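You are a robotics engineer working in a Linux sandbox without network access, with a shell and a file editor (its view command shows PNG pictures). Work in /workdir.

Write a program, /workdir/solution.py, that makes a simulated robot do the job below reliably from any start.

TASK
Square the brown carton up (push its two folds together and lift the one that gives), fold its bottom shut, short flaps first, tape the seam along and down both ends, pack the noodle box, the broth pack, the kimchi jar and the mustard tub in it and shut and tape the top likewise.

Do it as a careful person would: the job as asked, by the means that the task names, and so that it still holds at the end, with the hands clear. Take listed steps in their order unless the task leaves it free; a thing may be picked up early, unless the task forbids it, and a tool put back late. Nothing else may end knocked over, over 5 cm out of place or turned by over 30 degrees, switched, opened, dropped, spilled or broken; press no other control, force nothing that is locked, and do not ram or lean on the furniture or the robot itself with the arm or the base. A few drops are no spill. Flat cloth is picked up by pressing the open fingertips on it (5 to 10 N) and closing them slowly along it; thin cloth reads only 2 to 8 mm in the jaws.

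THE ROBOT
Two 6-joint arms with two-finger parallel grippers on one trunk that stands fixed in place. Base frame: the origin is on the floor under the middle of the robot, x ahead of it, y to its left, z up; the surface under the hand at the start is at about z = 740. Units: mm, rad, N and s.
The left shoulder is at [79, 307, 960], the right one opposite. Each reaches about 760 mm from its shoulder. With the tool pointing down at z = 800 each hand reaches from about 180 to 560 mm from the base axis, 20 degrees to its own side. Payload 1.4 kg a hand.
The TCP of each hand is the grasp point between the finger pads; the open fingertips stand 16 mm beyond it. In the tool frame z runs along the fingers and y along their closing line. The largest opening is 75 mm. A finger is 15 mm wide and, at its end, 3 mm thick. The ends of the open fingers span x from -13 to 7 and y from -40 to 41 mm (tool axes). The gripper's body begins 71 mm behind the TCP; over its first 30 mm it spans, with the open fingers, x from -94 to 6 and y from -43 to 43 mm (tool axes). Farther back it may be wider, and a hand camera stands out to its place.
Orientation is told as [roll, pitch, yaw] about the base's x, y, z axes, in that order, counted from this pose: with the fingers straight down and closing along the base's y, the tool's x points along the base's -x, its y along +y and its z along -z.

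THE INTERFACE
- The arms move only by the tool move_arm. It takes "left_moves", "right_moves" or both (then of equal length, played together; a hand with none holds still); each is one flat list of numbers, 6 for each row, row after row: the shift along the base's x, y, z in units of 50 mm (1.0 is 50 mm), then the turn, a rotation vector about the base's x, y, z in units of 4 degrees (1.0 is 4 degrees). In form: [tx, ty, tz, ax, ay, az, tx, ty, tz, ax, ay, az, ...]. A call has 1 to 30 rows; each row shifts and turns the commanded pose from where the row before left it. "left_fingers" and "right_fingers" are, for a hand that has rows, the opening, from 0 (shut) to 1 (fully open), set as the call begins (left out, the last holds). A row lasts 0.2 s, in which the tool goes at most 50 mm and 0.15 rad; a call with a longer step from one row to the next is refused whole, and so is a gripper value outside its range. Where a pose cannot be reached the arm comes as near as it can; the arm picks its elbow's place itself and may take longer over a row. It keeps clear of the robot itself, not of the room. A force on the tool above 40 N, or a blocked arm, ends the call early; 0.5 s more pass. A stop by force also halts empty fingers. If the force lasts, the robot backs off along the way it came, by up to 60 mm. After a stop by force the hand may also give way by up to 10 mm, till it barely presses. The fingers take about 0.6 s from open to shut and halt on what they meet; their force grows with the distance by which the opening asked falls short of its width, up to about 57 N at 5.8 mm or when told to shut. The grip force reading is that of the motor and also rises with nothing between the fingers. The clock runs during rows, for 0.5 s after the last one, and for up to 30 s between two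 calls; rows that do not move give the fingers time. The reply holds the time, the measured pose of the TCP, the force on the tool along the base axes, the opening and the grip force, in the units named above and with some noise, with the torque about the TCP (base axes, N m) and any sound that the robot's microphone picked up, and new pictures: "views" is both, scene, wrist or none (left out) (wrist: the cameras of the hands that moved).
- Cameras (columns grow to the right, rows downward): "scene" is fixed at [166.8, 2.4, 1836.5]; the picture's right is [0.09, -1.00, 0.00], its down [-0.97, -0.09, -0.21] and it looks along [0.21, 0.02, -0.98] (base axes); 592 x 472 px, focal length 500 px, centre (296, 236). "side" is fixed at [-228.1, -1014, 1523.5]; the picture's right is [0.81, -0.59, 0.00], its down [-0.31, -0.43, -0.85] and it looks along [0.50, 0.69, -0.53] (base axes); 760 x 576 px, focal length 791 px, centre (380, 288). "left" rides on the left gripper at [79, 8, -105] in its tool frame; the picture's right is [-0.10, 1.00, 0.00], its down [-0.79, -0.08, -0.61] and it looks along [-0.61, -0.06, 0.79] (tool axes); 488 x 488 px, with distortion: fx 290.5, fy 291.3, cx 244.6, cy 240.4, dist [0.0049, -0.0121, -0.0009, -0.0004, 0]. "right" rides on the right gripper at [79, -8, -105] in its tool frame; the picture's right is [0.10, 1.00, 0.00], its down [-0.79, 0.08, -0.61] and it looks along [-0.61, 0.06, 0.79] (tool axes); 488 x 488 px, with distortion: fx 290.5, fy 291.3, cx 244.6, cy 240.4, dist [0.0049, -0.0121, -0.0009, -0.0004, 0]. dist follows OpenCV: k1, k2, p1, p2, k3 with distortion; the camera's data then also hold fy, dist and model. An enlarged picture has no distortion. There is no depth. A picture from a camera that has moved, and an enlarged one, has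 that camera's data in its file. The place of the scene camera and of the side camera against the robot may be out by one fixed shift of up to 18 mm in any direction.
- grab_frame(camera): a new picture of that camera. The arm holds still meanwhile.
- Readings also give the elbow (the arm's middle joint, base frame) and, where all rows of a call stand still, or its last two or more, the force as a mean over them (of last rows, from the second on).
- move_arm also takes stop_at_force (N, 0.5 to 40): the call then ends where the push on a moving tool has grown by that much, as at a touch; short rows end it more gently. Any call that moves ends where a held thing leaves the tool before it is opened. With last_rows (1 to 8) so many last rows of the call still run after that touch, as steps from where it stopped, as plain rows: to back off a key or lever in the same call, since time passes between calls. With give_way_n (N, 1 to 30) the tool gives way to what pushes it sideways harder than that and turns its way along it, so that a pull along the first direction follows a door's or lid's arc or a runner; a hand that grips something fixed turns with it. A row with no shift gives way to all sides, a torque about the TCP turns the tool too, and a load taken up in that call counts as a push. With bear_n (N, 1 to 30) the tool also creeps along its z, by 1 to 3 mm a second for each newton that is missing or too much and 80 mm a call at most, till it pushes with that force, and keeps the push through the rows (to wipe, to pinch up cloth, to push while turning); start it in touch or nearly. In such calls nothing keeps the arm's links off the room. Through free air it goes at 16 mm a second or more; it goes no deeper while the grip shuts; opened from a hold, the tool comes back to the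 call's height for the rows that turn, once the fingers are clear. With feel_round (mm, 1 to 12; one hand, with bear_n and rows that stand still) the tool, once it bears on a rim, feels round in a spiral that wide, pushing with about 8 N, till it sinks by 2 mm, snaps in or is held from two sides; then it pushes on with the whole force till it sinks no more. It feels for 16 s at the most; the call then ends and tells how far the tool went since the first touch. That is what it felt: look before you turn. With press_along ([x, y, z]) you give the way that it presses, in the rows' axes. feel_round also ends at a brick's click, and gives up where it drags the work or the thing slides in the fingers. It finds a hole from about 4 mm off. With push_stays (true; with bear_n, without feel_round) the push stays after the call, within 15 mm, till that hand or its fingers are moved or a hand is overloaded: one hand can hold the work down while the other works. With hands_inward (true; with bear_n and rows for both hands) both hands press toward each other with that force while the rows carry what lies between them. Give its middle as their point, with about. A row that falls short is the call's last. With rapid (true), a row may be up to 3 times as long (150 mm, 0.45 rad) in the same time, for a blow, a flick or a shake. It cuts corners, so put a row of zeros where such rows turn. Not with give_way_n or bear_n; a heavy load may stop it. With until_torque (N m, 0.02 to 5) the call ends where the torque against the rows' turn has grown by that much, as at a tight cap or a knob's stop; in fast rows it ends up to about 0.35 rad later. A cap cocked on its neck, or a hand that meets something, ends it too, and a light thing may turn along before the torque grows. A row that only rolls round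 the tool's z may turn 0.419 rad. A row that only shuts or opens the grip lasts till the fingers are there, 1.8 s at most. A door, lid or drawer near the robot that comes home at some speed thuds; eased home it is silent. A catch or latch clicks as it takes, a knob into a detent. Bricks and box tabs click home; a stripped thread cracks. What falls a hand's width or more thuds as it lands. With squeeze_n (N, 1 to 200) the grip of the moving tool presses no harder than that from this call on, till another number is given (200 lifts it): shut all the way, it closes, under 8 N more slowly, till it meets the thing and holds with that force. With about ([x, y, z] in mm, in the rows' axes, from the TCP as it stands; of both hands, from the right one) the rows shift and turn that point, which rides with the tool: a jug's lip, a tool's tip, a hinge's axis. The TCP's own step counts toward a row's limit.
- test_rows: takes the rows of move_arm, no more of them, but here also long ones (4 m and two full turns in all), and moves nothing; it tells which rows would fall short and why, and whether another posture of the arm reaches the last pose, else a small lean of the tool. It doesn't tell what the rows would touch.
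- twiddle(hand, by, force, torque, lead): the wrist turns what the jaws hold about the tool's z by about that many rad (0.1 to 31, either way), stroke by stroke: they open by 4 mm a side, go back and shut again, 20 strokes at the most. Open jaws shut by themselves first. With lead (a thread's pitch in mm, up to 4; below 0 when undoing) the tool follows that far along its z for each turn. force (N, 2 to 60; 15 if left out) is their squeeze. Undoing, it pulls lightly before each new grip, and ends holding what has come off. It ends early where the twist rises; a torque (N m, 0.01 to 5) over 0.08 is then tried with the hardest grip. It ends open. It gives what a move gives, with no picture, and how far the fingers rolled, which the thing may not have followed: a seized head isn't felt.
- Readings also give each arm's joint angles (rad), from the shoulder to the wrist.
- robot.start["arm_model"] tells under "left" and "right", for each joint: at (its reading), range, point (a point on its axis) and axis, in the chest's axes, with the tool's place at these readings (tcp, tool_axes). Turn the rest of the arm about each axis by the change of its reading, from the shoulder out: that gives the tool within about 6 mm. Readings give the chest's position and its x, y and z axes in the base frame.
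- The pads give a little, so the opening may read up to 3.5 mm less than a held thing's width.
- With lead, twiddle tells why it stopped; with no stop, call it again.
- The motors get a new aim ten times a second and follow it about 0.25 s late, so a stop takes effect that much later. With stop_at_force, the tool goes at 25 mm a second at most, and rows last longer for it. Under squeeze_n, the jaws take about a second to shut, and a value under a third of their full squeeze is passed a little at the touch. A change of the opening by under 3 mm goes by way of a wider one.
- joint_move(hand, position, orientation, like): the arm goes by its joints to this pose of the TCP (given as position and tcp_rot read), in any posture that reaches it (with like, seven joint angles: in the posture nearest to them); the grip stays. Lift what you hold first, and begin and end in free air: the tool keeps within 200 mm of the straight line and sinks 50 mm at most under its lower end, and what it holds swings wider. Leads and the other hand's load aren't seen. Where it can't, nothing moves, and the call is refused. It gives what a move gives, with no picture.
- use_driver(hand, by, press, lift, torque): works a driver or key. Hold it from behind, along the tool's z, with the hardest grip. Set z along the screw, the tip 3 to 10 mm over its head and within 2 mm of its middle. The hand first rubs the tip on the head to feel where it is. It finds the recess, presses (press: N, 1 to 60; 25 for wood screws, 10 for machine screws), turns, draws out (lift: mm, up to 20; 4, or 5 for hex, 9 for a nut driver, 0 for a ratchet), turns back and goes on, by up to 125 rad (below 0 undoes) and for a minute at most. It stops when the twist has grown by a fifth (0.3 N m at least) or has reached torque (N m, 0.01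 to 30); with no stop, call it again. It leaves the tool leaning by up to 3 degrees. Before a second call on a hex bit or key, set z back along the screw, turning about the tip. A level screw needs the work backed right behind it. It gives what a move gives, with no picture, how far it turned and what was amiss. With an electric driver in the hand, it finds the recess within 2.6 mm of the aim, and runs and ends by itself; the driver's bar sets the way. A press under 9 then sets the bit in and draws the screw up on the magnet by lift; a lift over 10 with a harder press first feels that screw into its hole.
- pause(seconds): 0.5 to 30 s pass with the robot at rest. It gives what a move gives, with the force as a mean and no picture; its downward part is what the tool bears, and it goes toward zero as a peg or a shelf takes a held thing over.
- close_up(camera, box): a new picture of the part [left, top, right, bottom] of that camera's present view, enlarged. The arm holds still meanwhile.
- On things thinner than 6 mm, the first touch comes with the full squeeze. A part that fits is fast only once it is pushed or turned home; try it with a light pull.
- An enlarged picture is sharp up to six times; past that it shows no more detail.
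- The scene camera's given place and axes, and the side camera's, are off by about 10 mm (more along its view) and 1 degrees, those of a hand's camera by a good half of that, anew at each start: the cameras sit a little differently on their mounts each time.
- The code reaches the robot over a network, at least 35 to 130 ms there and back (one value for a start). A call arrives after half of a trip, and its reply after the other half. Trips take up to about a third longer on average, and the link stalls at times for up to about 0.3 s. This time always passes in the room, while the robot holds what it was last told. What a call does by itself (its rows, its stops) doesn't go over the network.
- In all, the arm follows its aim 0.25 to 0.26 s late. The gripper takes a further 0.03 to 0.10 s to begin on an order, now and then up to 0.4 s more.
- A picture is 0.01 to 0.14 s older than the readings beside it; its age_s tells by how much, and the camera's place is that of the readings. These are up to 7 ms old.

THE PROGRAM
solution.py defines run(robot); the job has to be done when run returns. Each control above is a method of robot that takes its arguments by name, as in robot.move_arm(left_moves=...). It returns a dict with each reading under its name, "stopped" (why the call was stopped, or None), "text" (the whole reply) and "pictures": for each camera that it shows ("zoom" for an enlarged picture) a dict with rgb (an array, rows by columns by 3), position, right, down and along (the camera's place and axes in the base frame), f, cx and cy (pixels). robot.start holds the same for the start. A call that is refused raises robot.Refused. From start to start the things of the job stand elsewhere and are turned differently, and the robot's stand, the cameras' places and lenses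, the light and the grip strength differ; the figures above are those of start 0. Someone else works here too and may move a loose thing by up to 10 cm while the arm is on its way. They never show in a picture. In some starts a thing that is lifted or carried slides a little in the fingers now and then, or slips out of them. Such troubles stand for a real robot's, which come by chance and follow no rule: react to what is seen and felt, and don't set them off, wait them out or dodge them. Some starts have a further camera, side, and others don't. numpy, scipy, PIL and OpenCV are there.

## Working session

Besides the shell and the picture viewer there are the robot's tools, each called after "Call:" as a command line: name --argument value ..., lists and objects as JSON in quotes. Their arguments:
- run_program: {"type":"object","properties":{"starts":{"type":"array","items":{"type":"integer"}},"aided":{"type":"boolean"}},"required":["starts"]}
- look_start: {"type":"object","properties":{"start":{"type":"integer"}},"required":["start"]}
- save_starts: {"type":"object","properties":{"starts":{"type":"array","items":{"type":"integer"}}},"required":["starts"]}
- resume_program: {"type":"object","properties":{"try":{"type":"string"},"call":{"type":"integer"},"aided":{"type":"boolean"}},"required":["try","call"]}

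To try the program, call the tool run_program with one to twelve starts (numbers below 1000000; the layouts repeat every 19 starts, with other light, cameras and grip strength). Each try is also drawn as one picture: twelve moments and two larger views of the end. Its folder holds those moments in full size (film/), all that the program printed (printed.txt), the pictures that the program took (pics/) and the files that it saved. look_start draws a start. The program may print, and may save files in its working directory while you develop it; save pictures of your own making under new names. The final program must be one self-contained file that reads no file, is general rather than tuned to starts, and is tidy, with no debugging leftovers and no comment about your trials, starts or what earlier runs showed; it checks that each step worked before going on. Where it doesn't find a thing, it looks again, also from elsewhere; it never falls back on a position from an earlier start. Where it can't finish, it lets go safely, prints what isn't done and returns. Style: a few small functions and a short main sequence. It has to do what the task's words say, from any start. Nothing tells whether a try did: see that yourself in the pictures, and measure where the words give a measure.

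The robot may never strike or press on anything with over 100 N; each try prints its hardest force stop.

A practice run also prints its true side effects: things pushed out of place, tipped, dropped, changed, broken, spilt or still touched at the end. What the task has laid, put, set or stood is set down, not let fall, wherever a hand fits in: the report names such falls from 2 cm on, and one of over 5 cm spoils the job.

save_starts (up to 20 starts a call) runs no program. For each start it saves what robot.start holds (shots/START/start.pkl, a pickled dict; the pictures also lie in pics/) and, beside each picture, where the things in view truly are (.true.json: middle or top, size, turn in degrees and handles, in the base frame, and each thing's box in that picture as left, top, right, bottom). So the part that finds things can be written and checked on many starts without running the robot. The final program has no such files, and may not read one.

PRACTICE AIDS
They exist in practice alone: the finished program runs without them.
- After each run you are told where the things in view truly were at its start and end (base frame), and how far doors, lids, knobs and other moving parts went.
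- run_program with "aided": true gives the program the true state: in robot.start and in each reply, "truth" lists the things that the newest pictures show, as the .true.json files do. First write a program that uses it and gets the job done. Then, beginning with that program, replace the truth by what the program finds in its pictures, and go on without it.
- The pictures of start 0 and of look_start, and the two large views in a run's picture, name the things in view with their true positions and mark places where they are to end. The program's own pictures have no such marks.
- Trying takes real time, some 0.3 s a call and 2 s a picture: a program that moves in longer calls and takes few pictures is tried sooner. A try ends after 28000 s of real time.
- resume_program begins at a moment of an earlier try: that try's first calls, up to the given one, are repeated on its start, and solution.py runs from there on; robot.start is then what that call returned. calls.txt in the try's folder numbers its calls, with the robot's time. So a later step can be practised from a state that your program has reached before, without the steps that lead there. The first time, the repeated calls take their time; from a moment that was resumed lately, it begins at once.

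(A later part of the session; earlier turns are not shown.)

View /workdir/view/a.png

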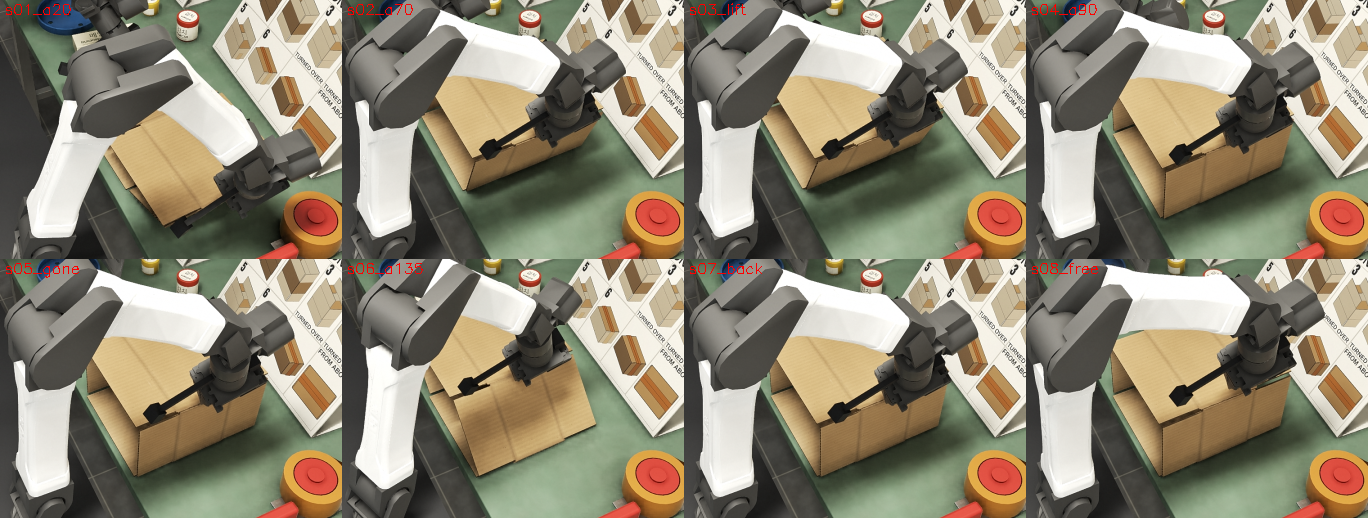

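```bash
cd /workdir && ls -la . src exp tools runs | head -120
```

```text
.:
total 76
drwxr-xr-x 10 agent agent  4096 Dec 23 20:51 .
drwxr-xr-x 22 root  root   4096 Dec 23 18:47 ..
-rwxr-xr-x  1 agent agent   201 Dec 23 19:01 build.sh
drwxr-xr-x  2 agent agent  4096 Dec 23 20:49 exp
-rwxr-xr-x  1 agent agent   253 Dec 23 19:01 last.sh
-rwxr-xr-x  1 agent agent   218 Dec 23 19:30 lg.sh
drwxr-xr-x  2 agent agent  4096 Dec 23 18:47 pics
drwxr-xr-x 28 agent agent  4096 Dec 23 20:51 runs
drwxr-xr-x 21 agent agent  4096 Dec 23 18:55 shots
-rw-r--r--  1 agent agent 13343 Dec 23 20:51 solution.py
drwxr-xr-x  2 agent agent  4096 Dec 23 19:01 src
drwxr-xr-x  3 agent agent  4096 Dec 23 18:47 start0
drwxr-xr-x  2 agent agent  4096 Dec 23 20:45 tools
drwxr-xr-x  2 agent agent  4096 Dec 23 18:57 view

exp:
total 44
drwxr-xr-x  2 agent agent 4096 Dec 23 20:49 .
drwxr-xr-x 10 agent agent 4096 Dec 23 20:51 ..
-rw-r--r--  1 agent agent 1231 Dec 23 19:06 e1.py
-rw-r--r--  1 agent agent 1070 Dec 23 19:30 e2.py
-rw-r--r--  1 agent agent  666 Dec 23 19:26 e3.py
-rw-r--r--  1 agent agent  966 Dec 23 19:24 e4.py
-rw-r--r--  1 agent agent 1991 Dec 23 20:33 e5.py
-rw-r--r--  1 agent agent  847 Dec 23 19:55 e6.py
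-rw-r--r--  1 agent agent  960 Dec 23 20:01 e7.py
-rw-r--r--  1 agent agent  146 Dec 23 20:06 e8.py
-rw-r--r--  1 agent agent 2658 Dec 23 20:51 sq.py

runs:
total 112
drwxr-xr-x 28 agent agent 4096 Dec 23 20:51 .
drwxr-xr-x 10 agent agent 4096 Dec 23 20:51 ..
drwxr-xr-x  4 agent agent 4096 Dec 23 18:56 002_start0
drwxr-xr-x  4 agent agent 4096 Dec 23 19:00 003_start7
drwxr-xr-x  4 agent agent 4096 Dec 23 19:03 004_start7
drwxr-xr-x  4 agent agent 4096 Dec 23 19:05 005_start6
drwxr-xr-x  4 agent agent 4096 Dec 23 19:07 006_start6
drwxr-xr-x  4 agent agent 4096 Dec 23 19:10 007_start8
drwxr-xr-x  4 agent agent 4096 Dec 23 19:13 008_start6
drwxr-xr-x  4 agent agent 4096 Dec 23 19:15 009_start6
drwxr-xr-x  4 agent agent 4096 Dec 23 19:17 010_start0
drwxr-xr-x  4 agent agent 4096 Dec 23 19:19 011_start6
drwxr-xr-x  4 agent agent 4096 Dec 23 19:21 012_start6
drwxr-xr-x  4 agent agent 4096 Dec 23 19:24 013_start15
drwxr-xr-x  4 agent agent 4096 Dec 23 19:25 014_start0
drwxr-xr-x  4 agent agent 4096 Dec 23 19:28 015_start6
drwxr-xr-x  4 agent agent 4096 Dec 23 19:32 016_start6
drwxr-xr-x  4 agent agent 4096 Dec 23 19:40 017_start6
drwxr-xr-x  4 agent agent 4096 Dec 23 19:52 018_start6
drwxr-xr-x  4 agent agent 4096 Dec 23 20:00 019_start6
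drwxr-xr-x  4 agent agent 4096 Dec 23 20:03 020_start6
drwxr-xr-x  4 agent agent 4096 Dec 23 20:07 021_start6
drwxr-xr-x  4 agent agent 4096 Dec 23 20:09 022_start6
drwxr-xr-x  4 agent agent 4096 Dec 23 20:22 023_start6
drwxr-xr-x  4 agent agent 4096 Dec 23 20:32 024_start6
drwxr-xr-x  4 agent agent 4096 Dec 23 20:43 025_start6
drwxr-xr-x  4 agent agent 4096 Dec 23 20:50 026_start6
drwxr-xr-x  4 agent agent 4096 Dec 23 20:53 027_start6

src:
total 24
drwxr-xr-x  2 agent agent 4096 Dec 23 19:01 .
drwxr-xr-x 10 agent agent 4096 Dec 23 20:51 ..
-rw-r--r--  1 agent agent 3731 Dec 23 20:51 dev.py
-rw-r--r--  1 agent agent 1889 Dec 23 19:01 kin.py
-rw-r--r--  1 agent agent 5065 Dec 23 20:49 motion.py

tools:
total 44
drwxr-xr-x  2 agent agent 4096 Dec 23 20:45 .
drwxr-xr-x 10 agent agent 4096 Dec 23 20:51 ..
-rw-r--r--  1 agent agent  704 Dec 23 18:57 cat.py
-rw-r--r--  1 agent agent  660 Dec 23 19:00 chk.py
-rw-r--r--  1 agent agent 1761 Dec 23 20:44 lay.py
-rw-r--r--  1 agent agent  775 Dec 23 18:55 m.py
-rw-r--r--  1 agent agent  662 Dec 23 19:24 plat.py
-rw-r--r--  1 agent agent  969 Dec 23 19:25 rect.py
-rw-r--r--  1 agent agent  576 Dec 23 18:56 t.py
-rw-r--r--  1 agent agent 1140 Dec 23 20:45 tapekin.py
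-rw-r--r--  1 agent agent  854 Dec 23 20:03 top.py
```

```bash
cd /workdir && cat src/kin.py src/motion.py src/dev.py exp/sq.py build.sh lg.sh
```

```text
import numpy as np
import cv2
from scipy.spatial.transform import Rotation

TABLE = 740.0
X, Y, Z = np.eye(3)
DOWN = np.diag([-1.0, 1.0, -1.0])
RAD = np.pi / 180


def vec(*a):
    return np.array(a, float)


def unit(v):
    return np.asarray(v, float) / np.linalg.norm(v)


def turn(axis, deg):
    return Rotation.from_rotvec(unit(axis) * deg * RAD).as_matrix()


def rotvec(R):
    return Rotation.from_matrix(R).as_rotvec()


def aim(z, x):
    """Tool axes with the fingers along z and the camera's side toward x."""
    z = unit(z)
    x = unit(x - np.dot(x, z) * z)
    return np.column_stack([x, np.cross(z, x), z])


LIMITS = np.array([[-2.58, 3.02], [-1.536, 2.06], [0.035, 3.054], [-1.536, 1.536], [0.035, 3.107], [-2.06, 2.06]])


def joints(side, p, R):
    """The six joint angles for a tool pose (elbow up), or None if it is out of reach."""
    s = 1.0 if side == 'right' else -1.0
    w = p - R @ vec(44.0, 0, 166.3) - vec(60, -300 * s, 960)
    az = np.arctan2(w[1], w[0])
    L = turn(Z, -az / RAD) @ R
    pitch = np.arctan2(L[0, 2], L[2, 2]) % (2 * np.pi)
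    r = np.hypot(w[0], w[1]) - 20 - 73.9 * np.sin(pitch)
    h = w[2] - 73.9 * np.cos(pitch)
    c = (r * r + h * h - 264.0 ** 2 - 252.2 ** 2) / (2 * 264.0 * 252.2)
    if abs(c) > 1:
        return None
    bend = np.arccos(c)
    q2 = np.arctan2(r, h) - np.arctan2(252.2 * np.sin(bend), 264.0 + 252.2 * np.cos(bend))
    q3 = bend + 0.240
    across = vec(np.cos(pitch), 0, -np.sin(pitch))
    roll = np.arctan2(across @ L[:, 1], across @ L[:, 0])
    return vec(s * az, q2, q3, pitch - q2 - q3, np.pi / 2 - s * np.arcsin(L[1, 2]), -s * roll)


def slack(side, p, R):
    """How far (rad) the tightest joint is from its end at this pose; below 0: out of reach."""
    q = joints(side, p, R)
    if q is None:
        return -1.0
    return min((q - LIMITS[:, 0]).min(), (LIMITS[:, 1] - q).min(), q[2] - 0.45)


TIP = vec(-3, 0, 16)
WRIST = vec(-44, 0, -166)


class Failed(Exception):
    """A step of the job could not be done."""


def tip(P, R, force=None, point=TIP):
    """The pose to ask for so that the soft arm has its fingertip at P while it pushes with this force."""
    p = P - R @ point
    if force is None:
        return p, R
    wrist = p + R @ WRIST
    bend = Rotation.from_rotvec(np.cross(P - wrist, force) / 11000).as_matrix()
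    return wrist + force / 3.0 + bend @ (p - wrist), bend @ R


class Hand:
    def __init__(self, rig, side):
        self.rig, self.side = rig, side
        self.p, self.R = self.at, self.axes
        self.opening = 1.0

    def read(self, name):
        return np.array(self.rig.last[self.side + '_' + name], float)

    @property
    def at(self):
        return self.read('position')

    @property
    def axes(self):
        return Rotation.from_euler('xyz', self.read('tcp_rot')).as_matrix() @ DOWN

    @property
    def force(self):
        return self.read('force')

    @property
    def width(self):
        return float(self.read('grip_width'))

    @property
    def tip(self):
        return self.at + self.axes @ TIP

    def settle(self, P, R, point=TIP, rounds=2):
        """Bring a point of the free tool exactly to P."""
        for _ in range(rounds):
            fix = R @ self.axes.T
            self.go((self.p + (P - R @ point) - self.at, fix @ self.R), speed=60)

    def touch(self, d, force=4):
        """Feel along d; True where the tool met something."""
        return not self.shift(d, speed=15, stop_at_force=force)

    def leave(self, d, **options):
        """Go by d into free air and take the measured pose as the asked one."""
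        self.shift(d, **options)
        self.p, self.R = self.at, self.axes

    def go(self, *poses, fingers=None, **options):
        return self.rig.play({self: list(poses)}, {self: fingers}, **options)

    def shift(self, d, **options):
        return self.go((self.p + d, self.R), **options)

    def grip(self, opening, rows=4, **options):
        return self.go(*[(self.p, self.R)] * rows, fingers=opening, **options)


class Rig:
    def __init__(self, robot):
        self.robot, self.last = robot, robot.start
        self.left, self.right = Hand(self, 'left'), Hand(self, 'right')

    def play(self, paths, fingers=None, speed=200.0, spin=35.0, **options):
        """Play the hands' poses together (speed in mm/s, spin in degrees/s). True if nothing stopped them."""
        tracks = self.tracks(paths, speed, spin)
        count = len(next(iter(tracks.values()))) - 1
        for first in range(0, count, 30):
            call = dict(options)
            for hand, track in tracks.items():
                part = track[first:first + 31]
                call[hand.side + '_moves'] = [float(v) for (p0, R0), (p1, R1) in zip(part, part[1:])
                                              for v in np.r_[(p1 - p0) / 50, rotvec(R1 @ R0.T) / (4 * RAD)]]
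                if fingers and fingers.get(hand) is not None:
                    hand.opening = float(np.clip(fingers[hand], 0, 1))
                    call[hand.side + '_fingers'] = hand.opening
            self.last = self.robot.move_arm(**call)
            stopped = self.last['stopped'] or 'out of reach' in self.last['text']
            for hand, track in tracks.items():
                part = track[first:first + 31]
                hand.p, hand.R = self.where_stopped(hand, part, stopped) if stopped else part[-1]
            TRACE(self, list(tracks))
            if stopped:
                return False
        return True

    @staticmethod
    def tracks(paths, speed, spin):
        tracks = {hand: [(hand.p, hand.R)] for hand in paths}
        for k in range(max(map(len, paths.values()))):
            legs = {hand: (tracks[hand][-1], path[min(k, len(path) - 1)]) for hand, path in paths.items()}
            rows = max(max(np.linalg.norm(p1 - p0) / (0.2 * speed), np.linalg.norm(rotvec(R1 @ R0.T)) / (0.2 * spin * RAD))
                       for (p0, R0), (p1, R1) in legs.values())
            rows = max(1, int(np.ceil(rows - 1e-6)))
            for hand, ((p0, R0), (p1, R1)) in legs.items():
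                w = rotvec(R1 @ R0.T)
                tracks[hand] += [(p0 + (p1 - p0) * t, Rotation.from_rotvec(w * t).as_matrix() @ R0)
                                 for t in np.arange(1, rows + 1) / rows]
        return tracks

    @staticmethod
    def where_stopped(hand, track, why):
        """The point of the track that lies nearest to where the tool is."""
        best = None
        for (p0, R0), (p1, R1) in zip(track, track[1:]):
            w = rotvec(R1 @ R0.T)
            step = np.r_[p1 - p0, 150 * w]
            gone = np.r_[hand.at - p0, 150 * rotvec(hand.axes @ R0.T)]
            t = np.clip(gone @ step / max(step @ step, 1e-9), 0, 1)
            miss = np.linalg.norm(gone - t * step)
            if best is None or miss < best[0]:
                best = miss, p0 + t * (p1 - p0), Rotation.from_rotvec(w * t).as_matrix() @ R0
        return best[1:]


# ---- development helpers
import json, pickle
np.set_printoptions(precision=1, suppress=True, linewidth=200)
_LOG = open('log.txt', 'a')
def log(*a):
    print(*a, file=_LOG, flush=True)
def TRACE(rig, hands):
    r = rig.last
    s = ' | '.join('%s p%s e%s er%.1f F%s w%.1f sl%.2f' % (h.side[0], np.round(h.at).astype(int), np.round(h.at - h.p), np.linalg.norm(rotvec(h.axes @ h.R.T)) / RAD, np.round(h.force), h.width, slack(h.side, h.p, h.R)) for h in hands)
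    log('  t%.1f' % r['t'], s, ('STOP ' + str(r['stopped'])[:110]) if r['stopped'] else '')
    with open('q.pkl', 'ab') as f: pickle.dump([(h.side, h.p, h.R, h.at, h.axes, h.force, h.read('torque'), bool(r['stopped'])) for h in hands], f)
    extra = [l for l in r['text'].split('\n') if any(k in l for k in ('sound', 'short', 'heard', 'slid', 'click', 'thud'))]
    if extra: log('     !', ' / '.join(extra)[:250])
TRUTH = {}
def truth(r):
    T = {t['name'].replace('brown carton ', ''): t for t in r.get('truth', [])}
    TRUTH.update(T)
    return T
def tlog(T, tag=''):
    s = []
    for n in ('right wall', 'left wall', 'back wall'):
        if n in T: s.append('%s=%.0f' % (n[0] + 'W', T[n]['now']))
    for e in ('bottom', 'top'):
        for n in ('left', 'right', 'front', 'back'):
            k = '%s %s flap' % (n, e)
            if k in T: s.append('%s=%.0f' % (n[0] + e[0].upper(), T[k]['now']))
    for k in T:
        if k in ('brown carton', 'red tape gun'): s.append('%s %s yaw%s tilt%s' % (k, T[k]['centre'], T[k]['yaw'], T[k]['tilt']))
        elif 'tape' in k or 'strip' in k: s.append(str(T[k]))
    log('TRUTH', tag, ' '.join(s))
def snap(rig, tag, cam='side', box=None):
    r = rig.robot.grab_frame(camera=cam) if box is None else rig.robot.close_up(camera=cam, box=[float(b) for b in box])
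    pic = r['pictures']['zoom' if box is not None else cam]
    snap.n += 1
    cv2.imwrite('s%02d_%s.png' % (snap.n, tag), pic['rgb'][..., ::-1])
    T = truth(r); tlog(T, tag)
    return T, pic
snap.n = 0
def _proj(pic, P):
    d = np.asarray(P, float) - pic['position']
    return vec(pic['cx'] + pic['f'] * (d @ pic['right']) / (d @ pic['along']), pic['cy'] + pic['f'] * (d @ pic['down']) / (d @ pic['along']))
_CAMS = {}
def zoom(rig, tag, P, size=250, cam='side'):
    if cam not in _CAMS:
        _CAMS[cam] = rig.robot.start['pictures'].get(cam) or rig.robot.grab_frame(camera=cam)['pictures'][cam]
    pic = _CAMS[cam]
    c = _proj(pic, P); h = size * pic['f'] / ((np.asarray(P) - pic['position']) @ pic['along'])
    H, W = pic['rgb'].shape[:2]; hw, hh = min(h * W / H, W / 2), min(h, H / 2)
    c = np.clip(c, [hw, hh], [W - hw, H - hh])
    return snap(rig, tag, cam, [c[0] - hw, c[1] - hh, c[0] + hw, c[1] + hh])
def tip_at(h): return h.at + h.axes @ vec(-3, 0, 16)

def hold_pose(h, P, Rw, free, gain=0.8):
    """command that brings the measured tool to tip P / axes Rw, except along `free`"""
    dR = Rotation.from_rotvec(gain * rotvec(Rw @ h.axes.T)).as_matrix()
    Rn = dR @ h.R
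    e = (P - Rw @ vec(41, 0, 182)) - (h.at - h.axes @ vec(44, 0, 166))
    t = P - tip_at(h)
    e = e - free * (t @ free)
    return h.p - h.R @ vec(44, 0, 166) + Rn @ vec(44, 0, 166) + gain * e, Rn

def tipzoom(rig, tag, h, half=45):
    pic = rig.robot.start['pictures'].get(h.side)
    c = (244 - (8 if h.side == 'left' else -8), 262)
    return snap(rig, tag, h.side, [c[0] - half, c[1] - half, c[0] + half, c[1] + half])
def wz(rig, tag, cam, P, size):
    _CAMS[cam] = rig.robot.grab_frame(camera=cam)['pictures'][cam]
    T, pic = zoom(rig, tag, P, size, cam)
    pickle.dump(pic, open(tag + '.pkl', 'wb'))
    return T
def sync(*hands):
    for h in hands: h.p, h.R = h.at, h.axes
def quiet():
    global TRACE
    TRACE = lambda *a: None
LONG, SHORT, HIGH, FLAP, CARD = 220.0, 150.0, 112.0, 75.0, 3.5

def arc(side, deg):
    """Where the right fold is, from where it lay, with the carton opened by deg."""
    return SHORT * ((np.cos(2 * RAD) - np.cos(deg * RAD)) * side + (np.sin(deg * RAD) - np.sin(2 * RAD)) * Z)

def diagonal(side, deg):
    return unit((LONG + SHORT * np.cos(deg * RAD)) * side - SHORT * np.sin(deg * RAD) * Z)

def pry(rig, left_fold, side, RL, RR):
    L, R = rig.left, rig.right
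    right_fold = left_fold - (LONG + SHORT) * side
    rig.play({L: [tip(left_fold + 10 * side + h * Z, RL) for h in (150, 22)], R: [tip(right_fold - 12 * side + h * Z, RR) for h in (150, 25)]}, {L: 4 / 75, R: 0})
    R.touch(-45 * Z)
    floor = R.tip[2]
    R.leave(20 * Z)
    L.touch(-45 * Z)
    L.grip(None, rows=10, bear_n=15, push_stays=True)
    P = right_fold - 12 * side
    for height in (8.3, 9.5, 7.0):
        P[2] = floor + height
        R.go(tip(P, RR), speed=60); R.settle(P, RR)
        R.touch(45 * side, 3)
        P0 = R.tip
        R.go(tip(P0, RR, 22 * side), speed=40)
        a = R.tip @ side
        R.go(*[tip(P0 + arc(side, d), RR, 22 * diagonal(side, d)) for d in (4, 7, 12, 20)], speed=20)
        log('height', height, 'adv', R.tip @ side - a, P0, R.tip, R.force)
        if R.tip @ side - a > 5.5: return P0
        R.go(tip(P0, RR, 10 * side), tip(P0 - 10 * side, RR), speed=40)
        R.leave(15 * Z)
        P = P0 - 10 * side

def run(robot):
    rig = Rig(robot); L, R = rig.left, rig.right
    side = Y
    RL, RR = aim((0.3, -.38, -0.85), -X), aim((0.3, .38, -0.85), -X)
    P0 = pry(rig, vec(392, 75, TABLE), side, RL, RR)
    C = (392, -100, 800)
    zoom(rig, 'a20', C)
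    R.go(*[tip(P0 + arc(side, d), RR, np.interp(d, (20, 40), (18, 7)) * diagonal(side, d)) for d in range(25, 71, 5)], speed=60)
    zoom(rig, 'a70', C)
    L.leave(20 * Z)
    zoom(rig, 'lift', C)
    s = -70 * side
    rig.play({L: [(L.p + s, L.R)], R: [(R.p + s, R.R)]}, speed=60)
    P0 = P0 + s
    R.go(*[tip(P0 + arc(side, d), RR, 5 * diagonal(side, d) - np.interp(d, (70, 90), (0, 8)) * Z) for d in range(75, 91, 5)], speed=60)
    zoom(rig, 'a90', C)
    L.leave(25 * side + 40 * Z); L.shift(100 * side + 120 * Z)
    zoom(rig, 'gone', C)
    def over(d): return tip(P0 + arc(side, d), RR, -np.interp(d, (90, 140), (8, 4)) * Z + np.interp(d, (90, 140), (2.5, 0)) * side)
    R.go(*[over(d) for d in range(95, 136, 5)], speed=60)
    zoom(rig, 'a135', C)
    robot.pause(seconds=6)
    R.go(*[tip(P0 + arc(side, d), RR, -np.interp(d, (90, 135), (0, 5)) * Z) for d in range(130, 89, -5)], speed=60)
    zoom(rig, 'back', C)
    R.leave(40 * Z)
    zoom(rig, 'free', C)
#!/bin/bash
# build.sh files... : concatenates src files into solution.py
cd /workdir; cat src/kin.py src/motion.py src/dev.py "$@" > solution.py; python3 -m py_compile solution.py; rm -rf __pycache__
#!/bin/bash
/workdir/last.sh "$@" | sed 's/ sl[0-9.]\+//g; s/red tape gun/gun/; s/ e\[[^]]*\]//g; s/\.0,/,/g; s/\.0\]/]/g; s/w0.0//g; s/\. / /g; s/  */ /g; s/the force on the tool changed.*/touch/' | cut -c1-${W:-170}
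```

```bash
cd /workdir && cat last.sh tools/cat.py tools/tapekin.py tools/lay.py tools/top.py; ls runs/027_start6 runs/027_start6/film; python3 -c "
import json
d=json.load(open('shots/6/pics/000_scene.true.json')) if __import__('os').path.exists('shots/6/pics/000_scene.true.json') else None
print(json.dumps(d)[:5000])"; ls shots/6 shots/6/pics
```

```text
#!/bin/bash
# last.sh [cols] [scale] : log and montage of the newest run
cd /workdir; d=${D:-$(ls -d runs/* | tail -1)}; echo $d; date +%T; [ -z "$Q" ] && cat $d/log.txt | tail -${N:-70}; python3 tools/cat.py view/a.png ${1:-3} ${2:-0.7} $d/s[0-9]*.png
import sys,cv2,numpy as np
# usage: cat.py out cols scale files...
out,cols,sc=sys.argv[1],int(sys.argv[2]),float(sys.argv[3])
ims=[cv2.imread(f) for f in sys.argv[4:]]
ims=[cv2.resize(i,None,fx=sc,fy=sc,interpolation=cv2.INTER_AREA if sc<1 else cv2.INTER_CUBIC) for i in ims]
H=max(i.shape[0] for i in ims);W=max(i.shape[1] for i in ims)
def pad(i,f):
    o=np.zeros((H,W,3),np.uint8);o[:i.shape[0],:i.shape[1]]=i
    cv2.putText(o,f.split('/')[-1][:-4],(4,14),0,0.5,(0,0,255),1);return o
ims=[pad(i,f) for i,f in zip(ims,sys.argv[4:])]
while len(ims)%cols: ims.append(np.zeros((H,W,3),np.uint8))
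a=np.vstack([np.hstack(ims[r:r+cols]) for r in range(0,len(ims),cols)])
cv2.imwrite(out,a);print(a.shape)
exec(open('src/kin.py').read())
def gunpose(roller, t, g):
    u = -Z*np.cos(g*RAD) - t*np.sin(g*RAD); v = Z*np.sin(g*RAD) - t*np.cos(g*RAD)
    G = np.column_stack([u, v, np.cross(u, v)])
    return roller - G@vec(234,-35,0), G
def tool(H, G, u0, beta, rev):
    z = vec(np.sin(beta*RAD), 0, -np.cos(beta*RAD))
    return H + G@vec(u0,0,0), G@aim(z, X if rev else -X)
def worst(S, top, al, beta, rev):
    t = turn(Z, al)@X; s = 9
    for a, d, g in ((-126,-50,10),(-126,12,10),(0,12,20),(126,12,55),(126,-50,55),(126,-50,25)):
        H, G = gunpose(vec(S[0],S[1],top+d)+a*t, t, g)
        s = min(s, slack('right', *tool(H, G, 55 if rev else 25, beta, rev)))
    return s
for rev in (0,1):
  for top in (859, 934):
    print('rev', rev, 'top', top)
    for S in ((310,-250),(310,-100),(400,-250),(400,-100),(500,-250),(500,-100)):
        out=[]
        for beta in (-30, 0, 25, 45, 60):
            sc=[(worst(S,top,al,beta,rev),al) for al in range(0,360,10)]
            ok=[a for s,a in sc if s>0.08]
            out.append('b%d:%s'%(beta, ('%d..%d(%.2f@%d)'%(ok[0],ok[-1],*max(sc))) if ok else '-'))
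        print(S, '  '.join(out))
import json,glob,numpy as np,cv2
ims=[]
for n in range(19):
    T={}
    for f in glob.glob(f'shots/{n}/pics/*.true.json'):
        for t in json.load(open(f))['things']: T[t['name']]=t
    s=0.3; W,H=int(1250*s),int(720*s); im=np.full((H,W,3),255,'u1')
    px=lambda p:(int((560-p[1])*s),int((800-p[0])*s))
    def box(c,sz,yaw,col,fill=1):
        a=np.radians(yaw);u=np.array([np.cos(a),np.sin(a)]);v=np.array([-u[1],u[0]])
        P=np.array([px(np.array(c[:2])+i*u*sz[0]/2+j*v*sz[1]/2) for i,j in((1,1),(1,-1),(-1,-1),(-1,1))])
        cv2.fillPoly(im,[P],col) if fill else cv2.polylines(im,[P],1,col)
    box((10,0),(300,860),0,(200,200,200))
    b=T['brown carton back wall']; ax=-np.array(b['axis'][:2]); c={'yaw':np.degrees(np.arctan2(ax[1],ax[0]))-90}
    a=np.radians(c['yaw']);u=np.array([np.cos(a),np.sin(a)]); cc=np.array(b['pivot'][:2])-185*u
    print(n,cc.round(),round(c['yaw']+90),[(k,t['centre'][:2],t['size'],t['yaw']) for k,t in T.items() if 'leaflet' in k or 'gun' in k])
    box(cc,(370,262),c['yaw'],(120,180,220))
    for k,t in T.items():
        if 'carton' in k and 'leaflet' not in k or 'size' not in t or 'centre' not in t: continue
        col={'noodle box':(90,90,90),'broth pack':(200,60,0),'kimchi jar':(0,0,220),'mustard tub':(0,200,230),'red tape gun':(80,80,255)}.get(k)
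        box(t['centre'],t['size'],t['yaw'],col or (0,150,0),col is not None)
    for y in (300,-300): cv2.circle(im,px((60,y)),int(500*s),(255,150,255),1)
    cv2.line(im,px((0,0)),px((800,0)),(180,180,180))
    cv2.putText(im,'%d (%d,%d) %d'%(n,*cc,c['yaw']+90),(4,14),0,.45,(0,0,0)); cv2.rectangle(im,(0,0),(W-1,H-1),(0,0,0))
    ims.append(im)
ims.append(ims[0]*0)
cv2.imwrite('view/a.png',np.vstack([np.hstack(ims[i:i+4]) for i in range(0,20,4)]))
import pickle,sys,numpy as np,cv2
def top(pic,z,x0,x1,y0,y1,s):
    xs=np.arange(x0,x1,1/s); ys=np.arange(y1,y0,-1/s)
    A,B=np.meshgrid(xs,ys); P=np.dstack([A,B,A*0+z])-pic['position']
    w=P@pic['along']; im=cv2.remap(pic['rgb'],(pic['cx']+pic['f']*(P@pic['right'])/w).astype('f4'),(pic['cy']+pic['f']*(P@pic['down'])/w).astype('f4'),1)
    im=(255*(im/255.)**0.7).astype('u1')
    for x in range(x0,x1,20): cv2.line(im,(int((x-x0)*s),0),(int((x-x0)*s),2000),(0,120,255),1); cv2.putText(im,str(x),(int((x-x0)*s),12),0,.35,(255,255,255))
    for y in range(y1,y0,-20): cv2.line(im,(0,int((y1-y)*s)),(3000,int((y1-y)*s)),(0,120,255),1); cv2.putText(im,str(y),(0,int((y1-y)*s)),0,.35,(255,255,255))
    return im
if __name__=='__main__':
    a=sys.argv; cv2.imwrite('view/a.png',top(pickle.load(open(a[1],'rb')),*map(int,a[2:7]),float(a[7]))[...,::-1])
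runs/027_start6:
calls.txt
film
film.png
log.txt
pics
printed.txt
q.pkl
s01_a20.png
s02_a70.png
s03_lift.png
s04_a90.png
s05_gone.png
s06_a135.png
s07_back.png
s08_free.png
solution.py

runs/027_start6/film:
00_0s.png
01_5s.png
02_11s.png
03_11s.png
04_17s.png
05_24s.png
06_29s.png
07_35s.png
08_42s.png
09_42s.png
10_47s.png
11_47s.png
{"time_s": 0.0, "things": [{"name": "brown carton", "centre": [396.0, -35.0, 742.0], "size": [220.0, 111.0, 4.0], "yaw": -90.0, "tilt": 0, "foot_top_z": [740.0, 743.0]}, {"name": "noodle box", "centre": [411.0, 259.0, 757.0], "size": [150.0, 48.0, 34.0], "yaw": -8.0, "tilt": 0, "foot_top_z": [740.0, 774.0], "box": [384, 284, 451, 365]}, {"name": "brown carton inside", "top": [346.0, -35.0, 818.0], "size": [208.0, 138.0], "yaw": -90.0}, {"name": "broth pack", "centre": [429.0, 158.0, 772.0], "size": [56.0, 40.0, 64.0], "yaw": -113.0, "tilt": 0, "foot_top_z": [740.0, 804.0], "box": [346, 284, 385, 326]}, {"name": "kimchi jar", "centre": [604.0, 205.0, 770.0], "size": [54.0, 54.0, 60.0], "yaw": -64.0, "tilt": 0, "foot_top_z": [740.0, 800.0], "box": [332, 390, 366, 424]}, {"name": "mustard tub", "centre": [568.0, 332.0, 760.0], "size": [46.0, 46.0, 40.0], "yaw": -113.0, "tilt": 0, "foot_top_z": [740.0, 780.0], "box": [408, 409, 439, 437]}, {"name": "brown carton front bottom flap", "centre": [302.0, -35.0, 742.0], "handles": [[272.0, 1.0, 742.0]], "moves": "turns", "axis": [0.0, 1.0, 0.0], "pivot": [340.0, -35.0, 742.0], "now": 0.0, "shut_open": [90.0, 0.0], "box": [276, 187, 358, 249]}, {"name": "brown carton left bottom flap", "centre": [306.0, 0.0, 748.0], "handles": [[276.0, -24.0, 749.0]], "moves": "turns", "axis": [0.0, -1.0, 0.03], "pivot": [344.0, 0.0, 748.0], "now": 0.0, "shut_open": [90.0, 0.0], "box": [277, 188, 358, 250]}, {"name":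 "brown carton back bottom flap", "centre": [301.0, -185.0, 751.0], "handles": [[271.0, -220.0, 751.0]], "moves": "turns", "axis": [0.0, -1.0, 0.0], "pivot": [339.0, -185.0, 751.0], "now": 0.0, "shut_open": [90.0, 0.0], "box": [184, 143, 292, 215]}, {"name": "brown carton left wall", "centre": [396.0, 0.0, 748.0], "moves": "turns", "axis": [-1.0, 0.0, 0.0], "pivot": [396.0, -75.0, 749.0], "now": 2.0, "shut_open": [90.0, 0.0], "box": [251, 218, 343, 298]}, {"name": "brown carton right bottom flap", "centre": [305.0, -220.0, 744.0], "handles": [[275.0, -196.0, 744.0]], "moves": "turns", "axis": [0.0, 1.0, -0.03], "pivot": [343.0, -220.0, 744.0], "now": -0.0, "shut_open": [90.0, 0.0]}, {"name": "brown carton back wall", "centre": [395.0, -185.0, 751.0], "moves": "turns", "axis": [-1.0, 0.0, 0.0], "pivot": [395.0, -295.0, 749.0], "now": 178.0, "shut_open": [90.0, 0.0], "box": [153, 171, 277, 264]}, {"name": "splash pan", "centre": [375.0, 410.0, 749.0], "size": [160.0, 160.0, 18.0], "yaw": -78.0, "tilt": 0, "foot_top_z": [740.0, 758.0], "box": [455, 299, 546, 389]}, {"name": "brown carton right wall", "centre": [395.0, -221.0, 744.0], "moves": "turns", "axis": [-1.0, 0.0, 0.0], "pivot": [395.0, -145.0, 743.0], "now": 2.0, "shut_open": [90.0, 0.0]}, {"name": "brown carton left top flap", "centre": [486.0, -1.0, 748.0], "handles": [[516.0, -1.0, 748.0]], "moves": "turns", "axis": [0.0, 1.0, -0.03], "pivot": [448.0, -1.0, 748.0], "now": 0.0, "shut_open": [90.0, 0.0], "box": [233, 263, 318, 332]}, {"name": "brown carton front top flap", "centre": [490.0, -36.0, 742.0], "handles": [[519.0, -36.0, 742.0]], "moves": "turns", "axis": [0.0, -1.0, 0.0], "pivot": [452.0, -36.0, 742.0], "now": 0.0, "shut_open": [90.0, 0.0], "box": [201, 264, 316, 334]}]}
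shots/6:
pics
start.pkl

shots/6/pics:
000_left.json
000_left.png
000_left.true.json
000_right.json
000_right.png
000_right.true.json
000_scene.json
000_scene.png
000_scene.true.json
000_side.json
000_side.png
000_side.true.json
```

```bash
cd /workdir && ls runs/027_start6/*.png && python3 tools/cat.py view/a.png 2 1.0 runs/027_start6/s07_free.png shots/6/pics/000_scene.png
```

```text
runs/027_start6/film.png
runs/027_start6/s01_a20.png
runs/027_start6/s02_a70.png
runs/027_start6/s03_lift.png
runs/027_start6/s04_a90.png
runs/027_start6/s05_gone.png
runs/027_start6/s06_a135.png
runs/027_start6/s07_back.png
runs/027_start6/s08_free.png[ WARN:0@0.008] global loadsave.cpp:275 findDecoder imread_('runs/027_start6/s07_free.png'): can't open/read file: check file path/integrity
Traceback (most recent call last):
  File "/workdir/tools/cat.py", line 5, in <module>
    ims=[cv2.resize(i,None,fx=sc,fy=sc,interpolation=cv2.INTER_AREA if sc<1 else cv2.INTER_CUBIC) for i in ims]
         ~~~~~~~~~~^^^^^^^^^^^^^^^^^^^^^^^^^^^^^^^^^^^^^^^^^^^^^^^^^^^^^^^^^^^^^^^^^^^^^^^^^^^^^^
cv2.error: OpenCV(4.12.0) /io/opencv/modules/imgproc/src/resize.cpp:4208: error: (-215:Assertion failed) !ssize.empty() in function 'resize'
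```

```bash
cd /workdir && python3 tools/cat.py view/a.png 2 1.0 runs/027_start6/s08_free.png shots/6/pics/000_scene.png && cp view/a.png view/b.png && python3 tools/lay.py | cut -c1-200
```

```text
(576, 1520, 3)
0 [ 426. -266.] -17 []
1 [ 377. -150.] 18 []
2 [ 391. -312.] 5 []
3 [ 350. -267.] 22 []
4 [ 399. -245.] -13 []
5 [ 445. -141.] 2 []
6 [ 395. -110.] 0 []
7 [ 450. -250.] 0 []
8 [321. -89.] 12 []
9 [ 452. -249.] 1 []
10 [ 450. -250.] 0 []
11 [ 312. -281.] -2 []
12 [ 523. -251.] 1 []
13 [ 438. -180.] -9 []
14 [ 434. -156.] 10 []
15 [ 350. -150.] 0 []
16 [ 310. -256.] 5 []
17 [ 280. -226.] 16 [('red tape gun', [366.0, -462.0], [307.0, 125.0, 58.0], -1.0)]
18 [ 325. -205.] 31 []
```

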